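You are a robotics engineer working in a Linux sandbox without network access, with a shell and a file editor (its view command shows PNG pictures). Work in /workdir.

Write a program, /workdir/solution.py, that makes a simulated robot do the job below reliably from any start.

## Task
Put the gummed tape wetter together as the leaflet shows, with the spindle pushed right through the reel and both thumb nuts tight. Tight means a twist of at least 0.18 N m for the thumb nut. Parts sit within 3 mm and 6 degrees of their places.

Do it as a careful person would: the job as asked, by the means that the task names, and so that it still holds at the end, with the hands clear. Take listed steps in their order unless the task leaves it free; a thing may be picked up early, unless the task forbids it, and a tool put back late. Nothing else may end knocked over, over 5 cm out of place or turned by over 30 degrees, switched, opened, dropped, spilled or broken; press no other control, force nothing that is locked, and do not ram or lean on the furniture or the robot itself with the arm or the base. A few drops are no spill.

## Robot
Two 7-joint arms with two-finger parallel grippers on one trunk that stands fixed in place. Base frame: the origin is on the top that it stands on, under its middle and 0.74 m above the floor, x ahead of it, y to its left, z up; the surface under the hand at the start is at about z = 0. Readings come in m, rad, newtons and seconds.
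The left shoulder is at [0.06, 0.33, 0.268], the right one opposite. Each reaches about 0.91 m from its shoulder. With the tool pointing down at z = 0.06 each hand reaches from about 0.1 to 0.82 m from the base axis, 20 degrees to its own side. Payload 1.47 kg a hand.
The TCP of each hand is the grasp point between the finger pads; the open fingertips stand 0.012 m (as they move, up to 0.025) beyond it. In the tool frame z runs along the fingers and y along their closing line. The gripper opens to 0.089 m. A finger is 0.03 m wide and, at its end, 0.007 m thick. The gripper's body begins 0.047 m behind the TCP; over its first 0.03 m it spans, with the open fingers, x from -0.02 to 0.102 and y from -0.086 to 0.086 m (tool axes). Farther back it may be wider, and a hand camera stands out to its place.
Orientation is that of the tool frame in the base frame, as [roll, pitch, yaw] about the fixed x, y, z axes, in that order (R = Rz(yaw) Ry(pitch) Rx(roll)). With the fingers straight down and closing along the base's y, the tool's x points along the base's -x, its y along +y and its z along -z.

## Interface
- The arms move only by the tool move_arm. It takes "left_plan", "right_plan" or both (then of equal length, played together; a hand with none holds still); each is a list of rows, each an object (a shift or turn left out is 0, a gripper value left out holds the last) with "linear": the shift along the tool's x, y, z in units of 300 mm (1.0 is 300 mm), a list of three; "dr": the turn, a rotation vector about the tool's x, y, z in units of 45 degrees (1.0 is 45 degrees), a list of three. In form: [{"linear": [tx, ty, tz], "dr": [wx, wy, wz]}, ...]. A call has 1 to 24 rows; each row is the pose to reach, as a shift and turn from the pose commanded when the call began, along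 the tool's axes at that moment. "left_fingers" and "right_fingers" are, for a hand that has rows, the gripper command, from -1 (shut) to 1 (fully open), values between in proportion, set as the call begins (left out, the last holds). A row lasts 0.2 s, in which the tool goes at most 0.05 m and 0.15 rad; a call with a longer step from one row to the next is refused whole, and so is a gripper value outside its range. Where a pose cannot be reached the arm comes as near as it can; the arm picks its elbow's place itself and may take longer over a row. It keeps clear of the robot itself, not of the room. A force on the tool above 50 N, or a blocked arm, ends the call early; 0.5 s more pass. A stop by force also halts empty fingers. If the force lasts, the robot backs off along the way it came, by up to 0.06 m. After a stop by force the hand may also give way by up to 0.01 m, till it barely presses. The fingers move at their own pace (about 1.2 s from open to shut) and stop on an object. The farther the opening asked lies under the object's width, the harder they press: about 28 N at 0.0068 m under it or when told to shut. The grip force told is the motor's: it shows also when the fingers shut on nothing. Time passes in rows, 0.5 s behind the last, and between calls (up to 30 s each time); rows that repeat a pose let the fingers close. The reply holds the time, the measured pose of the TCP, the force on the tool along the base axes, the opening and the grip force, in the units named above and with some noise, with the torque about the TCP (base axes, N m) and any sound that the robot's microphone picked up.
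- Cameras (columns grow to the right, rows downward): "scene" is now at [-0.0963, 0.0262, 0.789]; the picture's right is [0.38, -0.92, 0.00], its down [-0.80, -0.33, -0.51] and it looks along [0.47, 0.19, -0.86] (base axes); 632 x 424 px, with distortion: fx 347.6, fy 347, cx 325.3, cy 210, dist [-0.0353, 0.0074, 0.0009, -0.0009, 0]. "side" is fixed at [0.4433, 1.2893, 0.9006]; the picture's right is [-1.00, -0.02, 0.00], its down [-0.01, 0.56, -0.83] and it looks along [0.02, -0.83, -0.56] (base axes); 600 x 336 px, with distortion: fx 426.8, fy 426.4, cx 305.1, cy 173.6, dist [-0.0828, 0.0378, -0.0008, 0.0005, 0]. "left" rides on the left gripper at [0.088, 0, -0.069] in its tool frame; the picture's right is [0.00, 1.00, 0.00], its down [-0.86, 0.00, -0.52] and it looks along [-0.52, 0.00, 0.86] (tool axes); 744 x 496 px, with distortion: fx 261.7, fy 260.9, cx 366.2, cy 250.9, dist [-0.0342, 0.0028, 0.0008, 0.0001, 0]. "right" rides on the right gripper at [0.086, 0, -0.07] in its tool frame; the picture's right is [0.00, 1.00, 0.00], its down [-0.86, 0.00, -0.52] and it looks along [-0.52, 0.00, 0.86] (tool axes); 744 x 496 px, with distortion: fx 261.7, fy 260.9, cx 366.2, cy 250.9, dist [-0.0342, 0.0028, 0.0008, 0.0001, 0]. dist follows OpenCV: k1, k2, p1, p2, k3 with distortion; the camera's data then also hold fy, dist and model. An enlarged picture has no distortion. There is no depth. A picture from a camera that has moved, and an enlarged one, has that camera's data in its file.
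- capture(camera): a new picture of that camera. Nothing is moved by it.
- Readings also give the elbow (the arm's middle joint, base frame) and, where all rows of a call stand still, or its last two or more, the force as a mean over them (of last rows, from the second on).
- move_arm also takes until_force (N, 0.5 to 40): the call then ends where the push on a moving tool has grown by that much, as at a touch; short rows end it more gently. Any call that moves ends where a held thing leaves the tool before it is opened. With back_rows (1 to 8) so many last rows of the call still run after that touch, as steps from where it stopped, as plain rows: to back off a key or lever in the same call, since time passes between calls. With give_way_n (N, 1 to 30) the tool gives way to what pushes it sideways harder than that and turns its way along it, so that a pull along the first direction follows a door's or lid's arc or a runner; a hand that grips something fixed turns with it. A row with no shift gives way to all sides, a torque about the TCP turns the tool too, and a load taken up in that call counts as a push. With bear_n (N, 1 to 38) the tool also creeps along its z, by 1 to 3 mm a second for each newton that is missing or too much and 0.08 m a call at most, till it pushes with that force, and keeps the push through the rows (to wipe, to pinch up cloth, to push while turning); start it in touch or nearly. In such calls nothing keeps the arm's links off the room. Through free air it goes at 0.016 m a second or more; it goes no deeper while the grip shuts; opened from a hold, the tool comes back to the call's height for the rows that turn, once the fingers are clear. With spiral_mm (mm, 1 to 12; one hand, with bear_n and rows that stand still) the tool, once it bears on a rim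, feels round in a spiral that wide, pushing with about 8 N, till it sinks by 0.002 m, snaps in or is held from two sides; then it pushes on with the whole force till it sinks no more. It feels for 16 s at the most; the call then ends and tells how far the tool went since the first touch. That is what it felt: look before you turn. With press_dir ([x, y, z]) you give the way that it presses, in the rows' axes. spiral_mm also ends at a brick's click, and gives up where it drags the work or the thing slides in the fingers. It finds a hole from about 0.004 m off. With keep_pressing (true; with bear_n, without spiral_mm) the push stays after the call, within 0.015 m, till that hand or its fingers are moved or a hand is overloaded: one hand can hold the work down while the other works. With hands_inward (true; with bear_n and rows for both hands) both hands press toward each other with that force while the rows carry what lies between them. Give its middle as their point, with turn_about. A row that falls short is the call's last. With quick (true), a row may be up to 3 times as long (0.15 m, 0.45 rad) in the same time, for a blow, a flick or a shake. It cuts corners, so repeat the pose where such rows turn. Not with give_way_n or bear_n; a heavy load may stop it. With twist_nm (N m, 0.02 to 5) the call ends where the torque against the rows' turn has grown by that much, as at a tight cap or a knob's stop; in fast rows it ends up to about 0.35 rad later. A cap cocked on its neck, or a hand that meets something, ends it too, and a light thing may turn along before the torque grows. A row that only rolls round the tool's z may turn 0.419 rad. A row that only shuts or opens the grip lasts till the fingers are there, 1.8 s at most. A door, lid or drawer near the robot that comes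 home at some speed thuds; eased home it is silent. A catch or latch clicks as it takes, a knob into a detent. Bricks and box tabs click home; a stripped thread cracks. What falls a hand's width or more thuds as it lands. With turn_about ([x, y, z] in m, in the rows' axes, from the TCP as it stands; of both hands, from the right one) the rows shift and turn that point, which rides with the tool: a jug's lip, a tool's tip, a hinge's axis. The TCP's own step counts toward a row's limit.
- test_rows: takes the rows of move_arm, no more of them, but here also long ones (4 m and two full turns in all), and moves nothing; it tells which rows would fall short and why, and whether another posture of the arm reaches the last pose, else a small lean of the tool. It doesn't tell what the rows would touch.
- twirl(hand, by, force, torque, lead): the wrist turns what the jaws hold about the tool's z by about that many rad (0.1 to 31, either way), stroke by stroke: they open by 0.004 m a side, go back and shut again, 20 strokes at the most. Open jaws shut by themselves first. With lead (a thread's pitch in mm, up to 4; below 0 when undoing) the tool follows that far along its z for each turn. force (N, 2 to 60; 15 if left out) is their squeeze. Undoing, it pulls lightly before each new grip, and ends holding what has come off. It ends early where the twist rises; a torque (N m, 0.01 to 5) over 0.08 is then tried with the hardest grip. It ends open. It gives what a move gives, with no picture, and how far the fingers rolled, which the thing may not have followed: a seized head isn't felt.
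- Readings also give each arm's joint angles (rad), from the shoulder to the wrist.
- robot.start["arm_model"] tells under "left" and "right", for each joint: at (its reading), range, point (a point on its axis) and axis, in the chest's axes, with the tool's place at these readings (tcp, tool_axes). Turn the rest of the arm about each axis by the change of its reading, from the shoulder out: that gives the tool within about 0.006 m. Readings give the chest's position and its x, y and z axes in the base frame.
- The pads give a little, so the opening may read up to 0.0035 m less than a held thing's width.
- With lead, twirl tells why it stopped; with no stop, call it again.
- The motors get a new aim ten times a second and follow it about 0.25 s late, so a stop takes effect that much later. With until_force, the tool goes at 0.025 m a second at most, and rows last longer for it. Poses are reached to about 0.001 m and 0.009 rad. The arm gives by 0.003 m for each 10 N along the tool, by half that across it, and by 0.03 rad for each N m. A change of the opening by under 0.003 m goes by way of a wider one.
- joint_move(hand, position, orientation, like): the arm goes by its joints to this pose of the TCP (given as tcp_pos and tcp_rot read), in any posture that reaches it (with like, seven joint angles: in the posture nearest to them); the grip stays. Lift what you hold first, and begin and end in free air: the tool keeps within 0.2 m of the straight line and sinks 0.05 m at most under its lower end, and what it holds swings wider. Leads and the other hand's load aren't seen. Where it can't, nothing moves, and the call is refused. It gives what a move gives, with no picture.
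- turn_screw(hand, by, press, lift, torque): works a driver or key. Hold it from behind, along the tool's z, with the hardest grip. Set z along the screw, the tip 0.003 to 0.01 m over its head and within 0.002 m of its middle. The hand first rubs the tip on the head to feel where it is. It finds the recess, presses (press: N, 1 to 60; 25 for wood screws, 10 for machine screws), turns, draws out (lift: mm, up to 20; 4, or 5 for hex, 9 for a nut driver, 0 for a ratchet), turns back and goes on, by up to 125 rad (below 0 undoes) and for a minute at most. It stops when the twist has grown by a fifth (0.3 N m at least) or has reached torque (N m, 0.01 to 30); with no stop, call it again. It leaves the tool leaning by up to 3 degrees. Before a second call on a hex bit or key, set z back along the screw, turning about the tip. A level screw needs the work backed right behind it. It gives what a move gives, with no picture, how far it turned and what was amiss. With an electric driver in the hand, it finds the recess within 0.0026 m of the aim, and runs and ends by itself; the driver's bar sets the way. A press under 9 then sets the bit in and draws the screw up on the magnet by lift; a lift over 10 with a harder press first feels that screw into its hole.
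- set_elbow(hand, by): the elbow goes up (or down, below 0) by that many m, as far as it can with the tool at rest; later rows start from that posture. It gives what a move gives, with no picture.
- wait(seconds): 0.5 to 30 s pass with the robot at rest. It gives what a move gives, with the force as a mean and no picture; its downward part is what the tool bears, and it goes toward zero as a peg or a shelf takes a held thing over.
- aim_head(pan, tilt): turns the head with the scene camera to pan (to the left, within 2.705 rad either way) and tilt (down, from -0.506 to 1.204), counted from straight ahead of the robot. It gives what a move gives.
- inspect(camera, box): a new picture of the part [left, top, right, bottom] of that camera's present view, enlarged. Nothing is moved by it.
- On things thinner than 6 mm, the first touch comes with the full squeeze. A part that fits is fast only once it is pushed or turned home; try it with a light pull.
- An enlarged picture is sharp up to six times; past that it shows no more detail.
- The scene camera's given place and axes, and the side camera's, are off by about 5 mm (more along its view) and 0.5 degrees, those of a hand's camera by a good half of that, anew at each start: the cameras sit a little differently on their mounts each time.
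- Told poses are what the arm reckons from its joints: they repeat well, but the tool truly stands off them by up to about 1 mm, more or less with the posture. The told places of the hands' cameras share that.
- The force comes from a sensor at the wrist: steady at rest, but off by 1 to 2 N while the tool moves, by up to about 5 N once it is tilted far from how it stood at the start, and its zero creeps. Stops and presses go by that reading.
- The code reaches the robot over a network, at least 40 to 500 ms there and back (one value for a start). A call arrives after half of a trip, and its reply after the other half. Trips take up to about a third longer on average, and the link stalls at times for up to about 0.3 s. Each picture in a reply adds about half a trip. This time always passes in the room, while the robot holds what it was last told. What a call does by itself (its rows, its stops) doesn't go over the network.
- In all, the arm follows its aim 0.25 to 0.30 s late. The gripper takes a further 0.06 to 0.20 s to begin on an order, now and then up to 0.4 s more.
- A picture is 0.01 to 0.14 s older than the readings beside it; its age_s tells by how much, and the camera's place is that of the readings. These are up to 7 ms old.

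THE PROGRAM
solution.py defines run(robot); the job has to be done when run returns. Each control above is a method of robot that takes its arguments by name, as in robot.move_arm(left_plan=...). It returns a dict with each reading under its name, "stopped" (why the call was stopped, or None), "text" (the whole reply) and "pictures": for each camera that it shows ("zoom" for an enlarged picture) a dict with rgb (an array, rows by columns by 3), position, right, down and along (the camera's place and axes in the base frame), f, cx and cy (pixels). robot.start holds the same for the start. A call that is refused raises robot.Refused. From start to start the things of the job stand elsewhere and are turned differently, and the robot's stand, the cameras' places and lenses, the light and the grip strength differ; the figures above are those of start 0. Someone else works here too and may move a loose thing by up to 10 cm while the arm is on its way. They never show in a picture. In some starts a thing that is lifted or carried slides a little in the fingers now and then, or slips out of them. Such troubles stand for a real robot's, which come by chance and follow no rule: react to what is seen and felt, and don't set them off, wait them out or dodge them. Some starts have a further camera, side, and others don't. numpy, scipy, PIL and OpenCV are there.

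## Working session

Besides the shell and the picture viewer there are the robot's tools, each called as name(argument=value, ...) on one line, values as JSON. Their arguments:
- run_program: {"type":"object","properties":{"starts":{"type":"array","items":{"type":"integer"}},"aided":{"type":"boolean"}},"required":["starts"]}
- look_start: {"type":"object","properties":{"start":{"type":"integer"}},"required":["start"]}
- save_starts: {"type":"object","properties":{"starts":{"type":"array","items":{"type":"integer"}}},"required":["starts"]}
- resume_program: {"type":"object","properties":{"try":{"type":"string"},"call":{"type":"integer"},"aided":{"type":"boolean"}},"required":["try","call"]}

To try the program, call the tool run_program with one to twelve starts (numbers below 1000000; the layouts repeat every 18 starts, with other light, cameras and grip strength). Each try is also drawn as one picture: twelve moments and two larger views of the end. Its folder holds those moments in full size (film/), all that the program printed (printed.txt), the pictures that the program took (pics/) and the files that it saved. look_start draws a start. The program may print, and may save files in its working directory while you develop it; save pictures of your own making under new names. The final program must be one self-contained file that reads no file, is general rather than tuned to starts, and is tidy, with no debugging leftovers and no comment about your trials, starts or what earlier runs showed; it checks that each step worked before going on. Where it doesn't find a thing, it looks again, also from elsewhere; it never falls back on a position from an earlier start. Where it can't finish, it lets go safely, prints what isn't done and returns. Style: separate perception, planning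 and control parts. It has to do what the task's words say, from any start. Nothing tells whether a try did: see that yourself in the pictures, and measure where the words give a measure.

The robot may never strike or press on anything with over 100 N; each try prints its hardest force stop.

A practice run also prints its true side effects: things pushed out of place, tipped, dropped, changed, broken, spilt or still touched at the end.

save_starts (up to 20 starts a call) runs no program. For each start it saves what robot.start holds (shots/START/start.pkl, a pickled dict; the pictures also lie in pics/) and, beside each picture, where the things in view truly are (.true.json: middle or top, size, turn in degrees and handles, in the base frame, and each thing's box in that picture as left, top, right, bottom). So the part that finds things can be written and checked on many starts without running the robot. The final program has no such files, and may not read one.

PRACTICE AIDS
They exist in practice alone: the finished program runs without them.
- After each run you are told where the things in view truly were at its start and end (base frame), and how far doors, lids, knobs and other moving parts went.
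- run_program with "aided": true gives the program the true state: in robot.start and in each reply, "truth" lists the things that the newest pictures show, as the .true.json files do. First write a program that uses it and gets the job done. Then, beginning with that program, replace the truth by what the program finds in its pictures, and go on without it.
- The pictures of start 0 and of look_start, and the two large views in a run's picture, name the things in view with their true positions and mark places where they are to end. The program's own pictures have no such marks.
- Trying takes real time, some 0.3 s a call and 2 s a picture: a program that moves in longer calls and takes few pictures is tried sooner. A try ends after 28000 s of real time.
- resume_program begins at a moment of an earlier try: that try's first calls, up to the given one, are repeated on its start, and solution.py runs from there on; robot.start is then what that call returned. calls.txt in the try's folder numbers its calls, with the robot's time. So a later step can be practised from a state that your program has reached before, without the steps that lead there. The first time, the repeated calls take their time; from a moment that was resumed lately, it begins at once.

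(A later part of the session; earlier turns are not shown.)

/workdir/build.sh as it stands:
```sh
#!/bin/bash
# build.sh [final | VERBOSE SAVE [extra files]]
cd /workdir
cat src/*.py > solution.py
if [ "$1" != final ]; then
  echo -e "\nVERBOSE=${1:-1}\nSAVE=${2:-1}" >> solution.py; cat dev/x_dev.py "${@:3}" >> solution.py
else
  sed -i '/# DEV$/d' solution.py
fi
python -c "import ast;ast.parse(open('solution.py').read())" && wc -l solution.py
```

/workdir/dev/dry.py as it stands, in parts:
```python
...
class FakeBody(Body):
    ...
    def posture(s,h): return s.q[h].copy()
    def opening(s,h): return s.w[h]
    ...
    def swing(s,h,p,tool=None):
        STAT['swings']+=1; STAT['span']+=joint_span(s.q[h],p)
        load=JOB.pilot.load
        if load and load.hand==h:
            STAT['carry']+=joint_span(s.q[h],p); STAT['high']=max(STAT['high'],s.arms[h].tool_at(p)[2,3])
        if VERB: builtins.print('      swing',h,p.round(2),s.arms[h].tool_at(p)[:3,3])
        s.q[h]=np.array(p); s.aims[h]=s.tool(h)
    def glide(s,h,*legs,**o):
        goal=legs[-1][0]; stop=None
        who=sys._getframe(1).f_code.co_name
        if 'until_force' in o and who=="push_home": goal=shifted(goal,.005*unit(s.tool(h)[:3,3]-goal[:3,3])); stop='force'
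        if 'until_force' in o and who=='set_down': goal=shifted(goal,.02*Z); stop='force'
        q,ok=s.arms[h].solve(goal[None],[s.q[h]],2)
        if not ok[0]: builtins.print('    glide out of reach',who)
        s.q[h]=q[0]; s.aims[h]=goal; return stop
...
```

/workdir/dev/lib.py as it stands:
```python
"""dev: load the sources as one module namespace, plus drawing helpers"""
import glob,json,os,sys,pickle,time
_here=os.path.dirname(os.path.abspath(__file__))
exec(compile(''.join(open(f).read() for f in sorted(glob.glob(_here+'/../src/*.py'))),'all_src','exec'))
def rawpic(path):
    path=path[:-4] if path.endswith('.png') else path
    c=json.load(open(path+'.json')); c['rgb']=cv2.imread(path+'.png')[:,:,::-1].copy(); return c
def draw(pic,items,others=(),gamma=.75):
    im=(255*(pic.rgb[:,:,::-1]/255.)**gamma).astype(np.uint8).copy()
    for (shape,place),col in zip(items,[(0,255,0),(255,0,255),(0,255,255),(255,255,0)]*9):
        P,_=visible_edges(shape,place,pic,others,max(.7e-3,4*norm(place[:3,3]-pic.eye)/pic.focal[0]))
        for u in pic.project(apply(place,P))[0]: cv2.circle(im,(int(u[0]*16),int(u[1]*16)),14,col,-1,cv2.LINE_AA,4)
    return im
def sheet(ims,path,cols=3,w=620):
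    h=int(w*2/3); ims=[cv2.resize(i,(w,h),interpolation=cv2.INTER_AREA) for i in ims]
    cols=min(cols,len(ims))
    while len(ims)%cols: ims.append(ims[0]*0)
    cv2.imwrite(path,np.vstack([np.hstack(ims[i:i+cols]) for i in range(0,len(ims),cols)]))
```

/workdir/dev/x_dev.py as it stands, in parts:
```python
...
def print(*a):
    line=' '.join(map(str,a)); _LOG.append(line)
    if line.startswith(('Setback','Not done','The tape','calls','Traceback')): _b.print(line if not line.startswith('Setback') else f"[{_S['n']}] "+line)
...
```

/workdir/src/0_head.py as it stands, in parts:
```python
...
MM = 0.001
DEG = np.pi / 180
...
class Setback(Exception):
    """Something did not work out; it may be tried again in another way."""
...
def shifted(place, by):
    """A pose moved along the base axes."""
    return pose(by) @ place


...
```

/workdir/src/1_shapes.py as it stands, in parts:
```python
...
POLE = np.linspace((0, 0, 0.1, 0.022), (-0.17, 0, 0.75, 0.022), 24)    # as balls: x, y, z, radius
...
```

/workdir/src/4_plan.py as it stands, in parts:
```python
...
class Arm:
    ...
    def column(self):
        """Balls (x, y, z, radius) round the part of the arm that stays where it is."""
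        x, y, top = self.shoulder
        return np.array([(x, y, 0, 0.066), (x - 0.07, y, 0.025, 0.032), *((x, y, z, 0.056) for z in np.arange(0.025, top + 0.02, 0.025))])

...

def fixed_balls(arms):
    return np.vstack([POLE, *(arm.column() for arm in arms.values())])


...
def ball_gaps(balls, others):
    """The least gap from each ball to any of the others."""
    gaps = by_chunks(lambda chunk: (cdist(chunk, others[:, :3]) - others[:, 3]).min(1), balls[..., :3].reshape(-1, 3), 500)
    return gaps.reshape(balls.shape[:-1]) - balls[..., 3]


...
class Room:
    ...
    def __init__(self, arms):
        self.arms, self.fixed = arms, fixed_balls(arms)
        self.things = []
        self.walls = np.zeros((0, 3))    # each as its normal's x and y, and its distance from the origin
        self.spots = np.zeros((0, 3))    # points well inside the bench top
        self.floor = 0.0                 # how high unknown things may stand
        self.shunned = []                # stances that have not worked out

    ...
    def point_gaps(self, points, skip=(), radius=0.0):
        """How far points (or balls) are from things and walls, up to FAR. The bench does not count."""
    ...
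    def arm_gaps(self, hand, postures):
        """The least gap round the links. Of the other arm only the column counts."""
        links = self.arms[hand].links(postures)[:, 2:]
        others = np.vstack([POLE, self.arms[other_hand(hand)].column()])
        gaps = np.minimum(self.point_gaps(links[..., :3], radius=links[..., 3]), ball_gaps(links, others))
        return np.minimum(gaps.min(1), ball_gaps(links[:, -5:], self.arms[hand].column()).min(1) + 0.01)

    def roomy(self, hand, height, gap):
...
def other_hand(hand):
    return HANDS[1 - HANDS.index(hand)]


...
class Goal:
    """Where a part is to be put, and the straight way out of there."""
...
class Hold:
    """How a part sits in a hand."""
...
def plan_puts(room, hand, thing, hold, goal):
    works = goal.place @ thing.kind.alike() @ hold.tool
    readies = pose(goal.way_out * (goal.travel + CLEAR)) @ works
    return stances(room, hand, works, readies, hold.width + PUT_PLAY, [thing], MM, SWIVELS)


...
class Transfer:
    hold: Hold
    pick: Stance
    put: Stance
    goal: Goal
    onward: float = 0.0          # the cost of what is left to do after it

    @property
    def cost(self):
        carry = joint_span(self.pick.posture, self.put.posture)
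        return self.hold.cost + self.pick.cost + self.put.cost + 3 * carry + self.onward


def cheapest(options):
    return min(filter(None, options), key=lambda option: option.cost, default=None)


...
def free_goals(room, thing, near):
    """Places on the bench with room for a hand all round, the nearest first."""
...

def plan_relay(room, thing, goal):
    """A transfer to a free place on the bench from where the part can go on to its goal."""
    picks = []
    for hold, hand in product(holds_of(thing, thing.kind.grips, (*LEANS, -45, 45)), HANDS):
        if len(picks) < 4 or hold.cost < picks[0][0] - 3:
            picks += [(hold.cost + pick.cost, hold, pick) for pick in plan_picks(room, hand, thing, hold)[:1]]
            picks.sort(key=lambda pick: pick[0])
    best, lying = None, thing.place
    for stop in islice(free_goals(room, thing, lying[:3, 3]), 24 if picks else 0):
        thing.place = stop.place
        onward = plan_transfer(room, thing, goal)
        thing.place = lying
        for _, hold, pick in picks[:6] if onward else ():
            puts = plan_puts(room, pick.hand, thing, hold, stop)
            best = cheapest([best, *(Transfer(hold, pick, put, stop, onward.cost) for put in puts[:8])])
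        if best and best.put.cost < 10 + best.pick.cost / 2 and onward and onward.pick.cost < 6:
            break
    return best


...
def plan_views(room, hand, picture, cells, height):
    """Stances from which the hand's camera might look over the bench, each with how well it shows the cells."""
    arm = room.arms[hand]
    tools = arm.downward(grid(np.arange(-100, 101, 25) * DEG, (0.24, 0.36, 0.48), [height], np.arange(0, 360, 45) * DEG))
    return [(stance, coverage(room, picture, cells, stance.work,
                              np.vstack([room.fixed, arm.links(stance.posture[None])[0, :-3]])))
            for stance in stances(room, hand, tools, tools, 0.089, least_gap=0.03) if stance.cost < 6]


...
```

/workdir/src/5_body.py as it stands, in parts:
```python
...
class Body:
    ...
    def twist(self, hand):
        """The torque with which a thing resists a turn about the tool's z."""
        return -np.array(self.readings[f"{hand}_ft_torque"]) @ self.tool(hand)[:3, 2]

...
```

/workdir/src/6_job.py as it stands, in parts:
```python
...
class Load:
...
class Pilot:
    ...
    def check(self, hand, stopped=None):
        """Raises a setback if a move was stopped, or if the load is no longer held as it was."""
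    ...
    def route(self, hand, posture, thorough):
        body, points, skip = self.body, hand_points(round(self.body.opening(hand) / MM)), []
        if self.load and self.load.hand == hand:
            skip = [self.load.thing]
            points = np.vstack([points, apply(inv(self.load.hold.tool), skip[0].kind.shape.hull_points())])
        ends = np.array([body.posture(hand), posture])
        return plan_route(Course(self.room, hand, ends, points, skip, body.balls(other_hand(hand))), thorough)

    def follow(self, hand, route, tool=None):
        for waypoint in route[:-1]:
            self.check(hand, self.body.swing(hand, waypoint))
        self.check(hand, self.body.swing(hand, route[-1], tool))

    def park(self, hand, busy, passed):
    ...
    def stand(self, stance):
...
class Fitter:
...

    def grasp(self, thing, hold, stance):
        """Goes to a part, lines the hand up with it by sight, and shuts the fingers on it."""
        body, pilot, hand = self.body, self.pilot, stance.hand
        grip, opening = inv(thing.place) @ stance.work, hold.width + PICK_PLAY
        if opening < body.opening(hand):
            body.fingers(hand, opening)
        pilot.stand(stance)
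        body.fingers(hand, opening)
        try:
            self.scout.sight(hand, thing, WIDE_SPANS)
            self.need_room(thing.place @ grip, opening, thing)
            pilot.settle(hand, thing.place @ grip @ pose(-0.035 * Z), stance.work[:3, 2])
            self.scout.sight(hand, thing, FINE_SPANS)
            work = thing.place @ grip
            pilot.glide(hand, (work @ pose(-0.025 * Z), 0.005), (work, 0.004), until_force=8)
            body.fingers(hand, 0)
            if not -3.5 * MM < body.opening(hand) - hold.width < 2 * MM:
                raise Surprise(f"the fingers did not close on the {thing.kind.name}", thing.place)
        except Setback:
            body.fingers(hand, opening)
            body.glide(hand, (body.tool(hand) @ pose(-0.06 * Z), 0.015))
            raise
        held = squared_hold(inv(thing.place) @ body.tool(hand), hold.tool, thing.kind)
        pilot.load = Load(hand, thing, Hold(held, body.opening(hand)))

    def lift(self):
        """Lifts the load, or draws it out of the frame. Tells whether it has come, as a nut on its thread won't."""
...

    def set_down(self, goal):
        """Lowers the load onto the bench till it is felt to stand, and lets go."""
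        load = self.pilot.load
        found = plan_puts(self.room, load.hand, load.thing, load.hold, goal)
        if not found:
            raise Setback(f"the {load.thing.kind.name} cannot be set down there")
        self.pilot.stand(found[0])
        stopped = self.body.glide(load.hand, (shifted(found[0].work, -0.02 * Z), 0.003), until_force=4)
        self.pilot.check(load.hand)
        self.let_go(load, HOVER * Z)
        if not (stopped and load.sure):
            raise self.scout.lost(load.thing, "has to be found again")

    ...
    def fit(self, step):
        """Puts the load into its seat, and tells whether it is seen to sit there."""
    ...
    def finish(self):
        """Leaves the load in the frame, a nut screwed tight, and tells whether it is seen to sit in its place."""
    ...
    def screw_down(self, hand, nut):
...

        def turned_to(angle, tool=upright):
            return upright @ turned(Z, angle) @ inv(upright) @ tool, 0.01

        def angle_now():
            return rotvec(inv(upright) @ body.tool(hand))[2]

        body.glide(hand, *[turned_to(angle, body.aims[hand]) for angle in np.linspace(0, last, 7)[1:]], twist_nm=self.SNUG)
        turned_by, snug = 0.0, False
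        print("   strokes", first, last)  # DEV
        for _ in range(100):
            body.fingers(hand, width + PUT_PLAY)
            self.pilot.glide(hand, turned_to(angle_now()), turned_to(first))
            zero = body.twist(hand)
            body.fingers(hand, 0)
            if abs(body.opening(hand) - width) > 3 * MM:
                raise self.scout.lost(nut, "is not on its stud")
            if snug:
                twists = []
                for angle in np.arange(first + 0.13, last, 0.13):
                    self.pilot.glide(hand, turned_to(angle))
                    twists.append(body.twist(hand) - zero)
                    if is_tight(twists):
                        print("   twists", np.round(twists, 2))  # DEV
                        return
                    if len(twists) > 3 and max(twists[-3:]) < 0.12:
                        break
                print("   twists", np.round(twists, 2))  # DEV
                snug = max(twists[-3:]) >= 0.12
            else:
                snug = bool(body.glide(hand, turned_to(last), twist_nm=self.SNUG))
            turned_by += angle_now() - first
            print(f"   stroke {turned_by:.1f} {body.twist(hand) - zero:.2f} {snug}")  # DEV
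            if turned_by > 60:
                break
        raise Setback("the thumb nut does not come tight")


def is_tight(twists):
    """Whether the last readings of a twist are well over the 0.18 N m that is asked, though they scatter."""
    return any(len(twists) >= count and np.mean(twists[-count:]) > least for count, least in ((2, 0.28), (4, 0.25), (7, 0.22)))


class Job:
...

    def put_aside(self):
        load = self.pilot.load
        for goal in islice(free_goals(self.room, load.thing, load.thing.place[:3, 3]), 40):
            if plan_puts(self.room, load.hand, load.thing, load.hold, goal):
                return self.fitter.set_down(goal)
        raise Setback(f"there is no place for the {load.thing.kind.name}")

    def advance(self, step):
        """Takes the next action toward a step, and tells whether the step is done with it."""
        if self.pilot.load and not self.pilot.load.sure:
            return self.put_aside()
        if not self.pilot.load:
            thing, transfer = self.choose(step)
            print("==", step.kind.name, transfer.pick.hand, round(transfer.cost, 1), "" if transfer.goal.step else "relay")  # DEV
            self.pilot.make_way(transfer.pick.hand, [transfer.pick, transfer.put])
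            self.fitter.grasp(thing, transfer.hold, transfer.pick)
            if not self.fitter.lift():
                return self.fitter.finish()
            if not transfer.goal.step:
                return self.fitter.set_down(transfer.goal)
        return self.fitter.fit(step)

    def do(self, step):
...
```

```bash
cd /workdir; cp -r src tmp/src_ctx6_start; python - <<'E'
import re
def sub(f,a,b):
    s=open(f).read(); assert s.count(a)==1,(f,a,s.count(a)); open(f,'w').write(s.replace(a,b))
P='src/4_plan.py'; J='src/6_job.py'
sub(P,'''def fixed_balls(arms):
    return np.vstack([POLE, *(arm.column() for arm in arms.values())])
''','''def fixed_balls(arms, spare=0.0):
    """Balls round the robot's fixed parts, with some room to spare round the columns."""
    return np.vstack([POLE, *(arm.column() + (0, 0, 0, spare) for arm in arms.values())])
''')
sub(P,"self.arms, self.fixed = arms, fixed_balls(arms)","self.arms, self.fixed = arms, fixed_balls(arms, 0.012)")
sub(P,'''        links = self.arms[hand].links(postures)[:, 2:]
        others = np.vstack([POLE, self.arms[other_hand(hand)].column()])
        gaps = np.minimum(self.point_gaps(links[..., :3], radius=links[..., 3]), ball_gaps(links, others))
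        return np.minimum(gaps.min(1), ball_gaps(links[:, -5:], self.arms[hand].column()).min(1) + 0.01)
''','''        arm = self.arms[hand]
        links = arm.links(postures)
        outer, wrist, upper = links[:, 2:], links[:, -7:, None], links[:, None, :5]
        return np.min([self.point_gaps(outer[..., :3], radius=outer[..., 3]).min(1),
                       ball_gaps(outer, np.vstack([POLE, self.arms[other_hand(hand)].column()])).min(1),
                       ball_gaps(links[:, -5:], arm.column()).min(1) + 0.01,
                       (norm((wrist - upper)[..., :3], axis=-1) - (wrist + upper)[..., 3]).min((1, 2)) - 0.008], 0)
''')
sub(J,'''    def follow(self, hand, route, tool=None):
        for waypoint in route[:-1]:
            self.check(hand, self.body.swing(hand, waypoint))
        self.check(hand, self.body.swing(hand, route[-1], tool))
''','''    def follow(self, hand, route, tool=None, halvings=2):
        """Goes through the waypoints. A move that the robot refuses is tried in halves."""
        for waypoint in route:
            end = tool if waypoint is route[-1] else None
            try:
                stopped = self.body.swing(hand, waypoint, end)
            except Setback:
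                if not halvings:
                    raise
                self.follow(hand, [(self.body.posture(hand) + waypoint) / 2, waypoint], end, halvings - 1)
            else:
                self.check(hand, stopped)
''')
sub(J,'''    hold: Hold
    sure: bool = True ''','''    hold: Hold
    goal: Goal
    sure: bool = True ''')
sub(J,'''    def grasp(self, thing, hold, stance):
        """Goes to a part, lines the hand up with it by sight, and shuts the fingers on it."""
        body, pilot, hand = self.body, self.pilot, stance.hand
''','''    def grasp(self, thing, transfer):
        """Goes to a part, lines the hand up with it by sight, and shuts the fingers on it."""
        body, pilot, hold, stance, hand = self.body, self.pilot, transfer.hold, transfer.pick, transfer.pick.hand
''')
sub(J,"Load(hand, thing, Hold(held, body.opening(hand)))","Load(hand, thing, Hold(held, body.opening(hand)), transfer.goal)")
sub(J,'''    def set_down(self, goal):
        """Lowers the load onto the bench till it is felt to stand, and lets go."""
        load = self.pilot.load
        found = plan_puts(self.room, load.hand, load.thing, load.hold, goal)
        if not found:
            raise Setback(f"the {load.thing.kind.name} cannot be set down there")
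        self.pilot.stand(found[0])
        stopped = self.body.glide(load.hand, (shifted(found[0].work, -0.02 * Z), 0.003), until_force=4)
''','''    def set_down(self):
        """Lowers the load onto the bench till it is felt to stand, and lets go."""
        load = self.pilot.load
        stance = plan_set_down(self.room, load.hand, load.thing, load.hold, load.goal)
        if not stance:
            raise Setback(f"there is no place for the {load.thing.kind.name}")
        self.pilot.stand(stance)
        stopped = self.body.glide(load.hand, (shifted(stance.work, -0.022 * Z), 0.003), until_force=4)
''')
sub(P,'''def plan_relay(room''','''def plan_set_down(room, hand, thing, hold, planned):
    """The stance for setting a held part on the bench: at the planned place if that still suits, else near by."""
    goals = [planned] * (not planned.step) + list(islice(free_goals(room, thing, thing.place[:3, 3]), 40))
    best = None
    for goal in goals:
        raised = Goal(shifted(goal.place, 2.5 * MM * Z), Z, goal.travel)
        best = cheapest([best, *plan_puts(room, hand, thing, hold, raised)[:1]])
        if best and best.cost < (25 if goal is planned else 10):
            break
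    return best


def plan_relay(room''')
sub(J,'''    def put_aside(self):
        load = self.pilot.load
        for goal in islice(free_goals(self.room, load.thing, load.thing.place[:3, 3]), 40):
            if plan_puts(self.room, load.hand, load.thing, load.hold, goal):
                return self.fitter.set_down(goal)
        raise Setback(f"there is no place for the {load.thing.kind.name}")

''','')
sub(J,'''        if self.pilot.load and not self.pilot.load.sure:
            return self.put_aside()
        if not''','''        if not''')
sub(J,'''            self.fitter.grasp(thing, transfer.hold, transfer.pick)
            if not self.fitter.lift():
                return self.fitter.finish()
            if not transfer.goal.step:
                return self.fitter.set_down(transfer.goal)
        return self.fitter.fit(step)
''','''            self.fitter.grasp(thing, transfer)
            if not self.fitter.lift():
                return self.fitter.finish()
        load = self.pilot.load
        return self.fitter.fit(step) if load.sure and load.goal.step else self.fitter.set_down()
''')
sub(J,"                    self.put_aside()","                    self.fitter.set_down()")
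sub(J,'''        turned_by, snug = 0.0, False
''','''        turned_by, snug, twists = 0.0, False, []
''')
sub(J,'''                twists = []
                for angle in np.arange(first + 0.13, last, 0.13):
                    self.pilot.glide(hand, turned_to(angle))
                    twists.append(body.twist(hand) - zero)
                    if is_tight(twists):
                        print("   twists", np.round(twists, 2))  # DEV
                        return
                    if len(twists) > 3 and max(twists[-3:]) < 0.12:
                        break
                print("   twists", np.round(twists, 2))  # DEV
                snug = max(twists[-3:]) >= 0.12
''','''                for count, angle in enumerate(np.arange(first + 0.13, last, 0.13)):
                    self.pilot.glide(hand, turned_to(angle))
                    twists.append(body.twist(hand) - zero)
                    if is_tight(twists):
                        print("   twists", np.round(twists, 2))  # DEV
                        return
                    if count > 3 and max(twists[-4:]) < 0.12:
                        snug, twists = False, []
                        break
''')
sub(J,'''    """Whether the last readings of a twist are well over the 0.18 N m that is asked, though they scatter."""
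    return any(len(twists) >= count and np.mean(twists[-count:]) > least for count, least in ((2, 0.28), (4, 0.25), (7, 0.22)))
''','''    """Whether the twist has been well over 0.18 N m time and again; it dips where the pads slip over the knurls."""
    return any(np.sum(np.array(twists) > least) >= count for count, least in ((2, 0.27), (4, 0.23), (7, 0.2)))
''')
E
./build.sh 1 1; cd dev; (OMP_NUM_THREADS=1 python dry.py 0 1 2 3 4 5 6 7 8 > ../tmp/d1.txt 2>&1 &) ; OMP_NUM_THREADS=1 timeout 570 python dry.py 9 10 11 12 13 14 15 16 17 > ../tmp/d2.txt 2>&1; cut -c1-220 ../tmp/d1.txt ../tmp/d2.txt
```

```text
2122 solution.py
    The tape wetter is together, and both thumb nuts are tight.
0 {'swings': 74, 'span': 25.08, 'carry': 6.08, 'high': 0.25, 'pics': 24, 'explore': [], 'strokes': [[-0.0, 2.4], [-0.0, 2.4]]} cpu 36
    The tape wetter is together, and both thumb nuts are tight.
1 {'swings': 84, 'span': 34.95, 'carry': 9.2, 'high': 0.28, 'pics': 24, 'explore': [(3, 0.1), (3, 0.2), (3, 0.4)], 'strokes': [[-0.1, 2.3], [-0.3, 2.1]]} cpu 68
      FAIL right from [0.263 0.065 0.467] [-0.01  0.76  2.02  1.28 -0.8   2.09  1.48] to [ 0.399 -0.207  0.477] [ 0.35 -0.27  0.    1.59 -0.    1.82 -2.36] gaps [[60.0, 60.0, 47.0, 185.0], [45.0, 56.0, -7.0, 195.0]] othe
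      FAIL right from [0.263 0.065 0.467] [-0.01  0.76  2.02  1.28 -0.8   2.09  1.48] to [ 0.364 -0.192  0.468] [ 0.43 -0.37  0.    1.71 -0.    1.8  -0.34] gaps [[60.0, 60.0, 47.0, 185.0], [53.0, 60.0, -6.0, 186.0]] othe
      FAIL right from [0.263 0.065 0.467] [-0.01  0.76  2.02  1.28 -0.8   2.09  1.48] to [ 0.471 -0.147  0.422] [ 0.42 -0.05  0.    1.53 -0.    1.65 -2.07] gaps [[60.0, 60.0, 47.0, 185.0], [37.0, 41.0, 4.0, 140.0]] other
      FAIL left from [-0.024 -0.143  0.31 ] [1.75 0.   0.   1.8  0.   1.34 0.  ] to [0.368 0.698 0.31 ] [-0.87  0.    0.    1.8   0.    1.34 -2.36] gaps [[60.0, 16.0, 51.0, 28.0], [60.0, 60.0, 168.0, 28.0]] other [0.263 
      FAIL right from [0.263 0.065 0.467] [-0.01  0.76  2.02  1.28 -0.8   2.09  1.48] to [ 0.399 -0.207  0.477] [ 0.35 -0.27  0.    1.59 -0.    1.82 -2.36] gaps [[60.0, 60.0, 47.0, 185.0], [45.0, 56.0, -7.0, 195.0]] othe
      FAIL right from [0.263 0.065 0.467] [-0.01  0.76  2.02  1.28 -0.8   2.09  1.48] to [ 0.415 -0.152  0.485] [ 0.46 -0.14  0.    1.44 -0.    1.84  2.45] gaps [[60.0, 60.0, 47.0, 185.0], [46.0, 60.0, 1.0, 203.0]] other
      FAIL right from [0.263 0.065 0.467] [-0.01  0.76  2.02  1.28 -0.8   2.09  1.48] to [ 0.323 -0.167  0.497] [ 0.55 -0.4   0.    1.63 -0.    1.91 -0.81] gaps [[60.0, 60.0, 47.0, 185.0], [60.0, 60.0, 2.0, 215.0]] other
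      FAIL left from [-0.024 -0.143  0.31 ] [1.75 0.   0.   1.8  0.   1.34 0.  ] to [0.368 0.698 0.31 ] [-0.87  0.    0.    1.8   0.    1.34  0.79] gaps [[60.0, 16.0, 51.0, 28.0], [60.0, 60.0, 168.0, 28.0]] other [0.263 
      FAIL right from [0.263 0.065 0.467] [-0.01  0.76  2.02  1.28 -0.8   2.09  1.48] to [ 0.399 -0.207  0.477] [ 0.35 -0.27  0.    1.59 -0.    1.82 -2.36] gaps [[60.0, 60.0, 47.0, 185.0], [45.0, 56.0, -7.0, 195.0]] othe
      FAIL right from [0.263 0.065 0.467] [-0.01  0.76  2.02  1.28 -0.8   2.09  1.48] to [ 0.415 -0.152  0.485] [ 0.46 -0.14  0.    1.44 -0.    1.84  2.45] gaps [[60.0, 60.0, 47.0, 185.0], [46.0, 60.0, 1.0, 203.0]] other
      FAIL right from [0.263 0.065 0.467] [-0.01  0.76  2.02  1.28 -0.8   2.09  1.48] to [ 0.352 -0.218  0.387] [ 0.37 -0.53  0.    2.08 -0.    1.6   0.35] gaps [[60.0, 60.0, 47.0, 185.0], [40.0, 34.0, -8.0, 105.0]] othe
    The tape wetter is together, and both thumb nuts are tight.
2 {'swings': 94, 'span': 33.69, 'carry': 6.67, 'high': 0.25, 'pics': 23, 'explore': [(3, 0.6), (0, 2.2), (0, 3.0), (0, 2.4), (0, 2.3), (0, 2.7), (0, 2.2), (5, 2.9), (4, 1.2), (3, 0.3), (3, 1.1), (4, 1.0), (4, 2.3)], 'fai
    The tape wetter is together, and both thumb nuts are tight.
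3 {'swings': 73, 'span': 34.56, 'carry': 7.16, 'high': 0.3, 'pics': 23, 'explore': [(4, 0.7), (4, 0.8), (4, 1.0)], 'strokes': [[-0.0, 2.4], [-0.0, 2.4]]} cpu 55
    The tape wetter is together, and both thumb nuts are tight.
4 {'swings': 71, 'span': 28.97, 'carry': 6.4, 'high': 0.25, 'pics': 23, 'explore': [(3, 0.1), (4, 1.0), (4, 0.3)], 'strokes': [[-0.0, 2.4], [-0.0, 2.4]]} cpu 70
    The tape wetter is together, and both thumb nuts are tight.
5 {'swings': 78, 'span': 31.88, 'carry': 6.65, 'high': 0.25, 'pics': 24, 'explore': [(4, 0.2), (5, 0.5)], 'strokes': [[-0.0, 2.4], [-0.0, 2.4]]} cpu 69
    The tape wetter is together, and both thumb nuts are tight.
6 {'swings': 88, 'span': 36.08, 'carry': 7.71, 'high': 0.25, 'pics': 24, 'explore': [(5, 1.5), (7, 8.5), (3, 0.5)], 'strokes': [[-1.8, 0.6], [-0.0, 2.4]]} cpu 130
    The tape wetter is together, and both thumb nuts are tight.
9 {'swings': 84, 'span': 31.53, 'carry': 7.21, 'high': 0.25, 'pics': 24, 'explore': [], 'strokes': [[-1.3, 1.1], [-1.4, 1.0]]} cpu 69
    The tape wetter is together, and both thumb nuts are tight.
10 {'swings': 73, 'span': 24.79, 'carry': 5.58, 'high': 0.25, 'pics': 23, 'explore': [(3, 0.1)], 'strokes': [[-0.0, 2.4], [-0.0, 2.4]]} cpu 66
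    The tape wetter is together, and both thumb nuts are tight.
11 {'swings': 71, 'span': 29.43, 'carry': 6.99, 'high': 0.25, 'pics': 23, 'explore': [(4, 0.4), (4, 0.4)], 'strokes': [[-0.0, 2.4], [-0.0, 2.4]]} cpu 64
    The tape wetter is together, and both thumb nuts are tight.
12 {'swings': 76, 'span': 29.09, 'carry': 8.01, 'high': 0.3, 'pics': 23, 'explore': [(3, 0.6)], 'strokes': [[-0.0, 2.4], [-0.0, 2.4]]} cpu 49
    The tape wetter is together, and both thumb nuts are tight.
13 {'swings': 82, 'span': 29.31, 'carry': 5.73, 'high': 0.25, 'pics': 24, 'explore': [(3, 0.1), (3, 0.2), (3, 0.1)], 'strokes': [[-1.4, 1.0], [-0.0, 2.4]]} cpu 84
      FAIL right from [ 0.373 -0.035  0.458] [ 2.73 -0.81 -1.04  1.37 -0.8   2.08  1.1 ] to [ 0.411 -0.26   0.496] [ 0.2  -0.25  0.    1.51  0.    1.88 -0.  ] gaps [[60.0, 47.0, 132.0, 176.0], [35.0, 60.0, -8.0, 214.0]] 
      FAIL right from [ 0.373 -0.035  0.458] [ 2.73 -0.81 -1.04  1.37 -0.8   2.08  1.1 ] to [ 0.402 -0.269  0.461] [ 0.18 -0.34  0.    1.7   0.    1.78  1.96] gaps [[60.0, 47.0, 132.0, 176.0], [34.0, 60.0, -14.0, 179.0]]
      FAIL right from [ 0.373 -0.035  0.458] [ 2.73 -0.81 -1.04  1.37 -0.8   2.08  1.1 ] to [ 0.38  -0.266  0.438] [ 0.2  -0.44  0.    1.86  0.    1.72  2.22] gaps [[60.0, 47.0, 132.0, 176.0], [45.0, 60.0, -18.0, 156.0]]
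    The tape wetter is together, and both thumb nuts are tight.
14 {'swings': 91, 'span': 37.33, 'carry': 10.15, 'high': 0.25, 'pics': 23, 'explore': [(4, 0.2)], 'fails': 3, 'strokes': [[-0.3, 2.1], [-0.4, 2.0]]} cpu 75
    The tape wetter is together, and both thumb nuts are tight.
15 {'swings': 74, 'span': 30.44, 'carry': 6.31, 'high': 0.32, 'pics': 23, 'explore': [(3, 0.1), (3, 0.4)], 'strokes': [[-0.0, 2.4], [-0.0, 2.4]]} cpu 61
    The tape wetter is together, and both thumb nuts are tight.
16 {'swings': 72, 'span': 27.41, 'carry': 6.14, 'high': 0.25, 'pics': 23, 'explore': [(3, 0.1)], 'strokes': [[-0.0, 2.4], [-0.0, 2.4]]} cpu 70
```

```bash
cd /workdir; python - <<'E'
def sub(f,a,b):
    s=open(f).read(); assert s.count(a)==1,(f,a,s.count(a)); open(f,'w').write(s.replace(a,b))
P='src/4_plan.py'
sub(P,'''np.arange(0, 360, 45) * DEG))
    return [(stance''','''np.arange(0, 360, 45) * DEG))
    tools = tools[tools[:, 1, 3] * np.sign(arm.shoulder[1]) > 0.1 - 0.5 * tools[:, 0, 3]]    # not into the other arm's room
    return [(stance''')
E
sleep 100; tail -n 5 tmp/d1.txt | cut -c1-200; tail -n 3 tmp/d2.txt | cut -c1-200; cd dev; (OMP_NUM_THREADS=1 python dry.py 2 12 > ../tmp/d1.txt 2>&1 &) ; OMP_NUM_THREADS=1 timeout 400 python dry.py 14 17 1 > ../tmp/d2.txt 2>&1; cut -c1-220 ../tmp/d1.txt ../tmp/d2.txt; cd ..; ./build.sh 1 1
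```

```text
    The tape wetter is together, and both thumb nuts are tight.
7 {'swings': 75, 'span': 26.57, 'carry': 6.34, 'high': 0.27, 'pics': 23, 'explore': [(3, 0.1), (3, 0.1), (3, 0.4)], 'strokes': [[-0.0, 2.4], [-0.0, 2.4]]} cpu 55
    The tape wetter is together, and both thumb nuts are tight.
8 {'swings': 75, 'span': 34.42, 'carry': 7.72, 'high': 0.25, 'pics': 23, 'explore': [(4, 0.3), (4, 0.3)], 'strokes': [[-0.0, 2.4], [-1.0, 1.4]]} cpu 50
111 MB
15 {'swings': 74, 'span': 30.44, 'carry': 6.31, 'high': 0.32, 'pics': 23, 'explore': [(3, 0.1), (3, 0.4)], 'strokes': [[-0.0, 2.4], [-0.0, 2.4]]} cpu 61
    The tape wetter is together, and both thumb nuts are tight.
16 {'swings': 72, 'span': 27.41, 'carry': 6.14, 'high': 0.25, 'pics': 23, 'explore': [(3, 0.1)], 'strokes': [[-0.0, 2.4], [-0.0, 2.4]]} cpu 70
    The tape wetter is together, and both thumb nuts are tight.
2 {'swings': 78, 'span': 27.78, 'carry': 6.42, 'high': 0.25, 'pics': 24, 'explore': [(3, 0.8), (4, 3.2), (4, 3.0)], 'strokes': [[-0.0, 2.4], [-0.0, 2.4]]} cpu 63
    The tape wetter is together, and both thumb nuts are tight.
12 {'swings': 73, 'span': 28.0, 'carry': 7.05, 'high': 0.3, 'pics': 24, 'explore': [], 'strokes': [[-0.0, 2.4], [-0.0, 2.4]]} cpu 48
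104 MB
    The tape wetter is together, and both thumb nuts are tight.
14 {'swings': 79, 'span': 30.87, 'carry': 10.15, 'high': 0.25, 'pics': 23, 'explore': [], 'strokes': [[-0.3, 2.1], [-0.4, 2.0]]} cpu 74
    The tape wetter is together, and both thumb nuts are tight.
17 {'swings': 66, 'span': 28.66, 'carry': 7.37, 'high': 0.25, 'pics': 24, 'explore': [], 'strokes': [[-0.0, 2.4], [-0.0, 2.4]]} cpu 45
    The tape wetter is together, and both thumb nuts are tight.
1 {'swings': 78, 'span': 34.16, 'carry': 9.47, 'high': 0.36, 'pics': 23, 'explore': [(3, 0.5)], 'strokes': [[-0.1, 2.3], [-0.3, 2.1]]} cpu 67
105 MB
2123 solution.py
```

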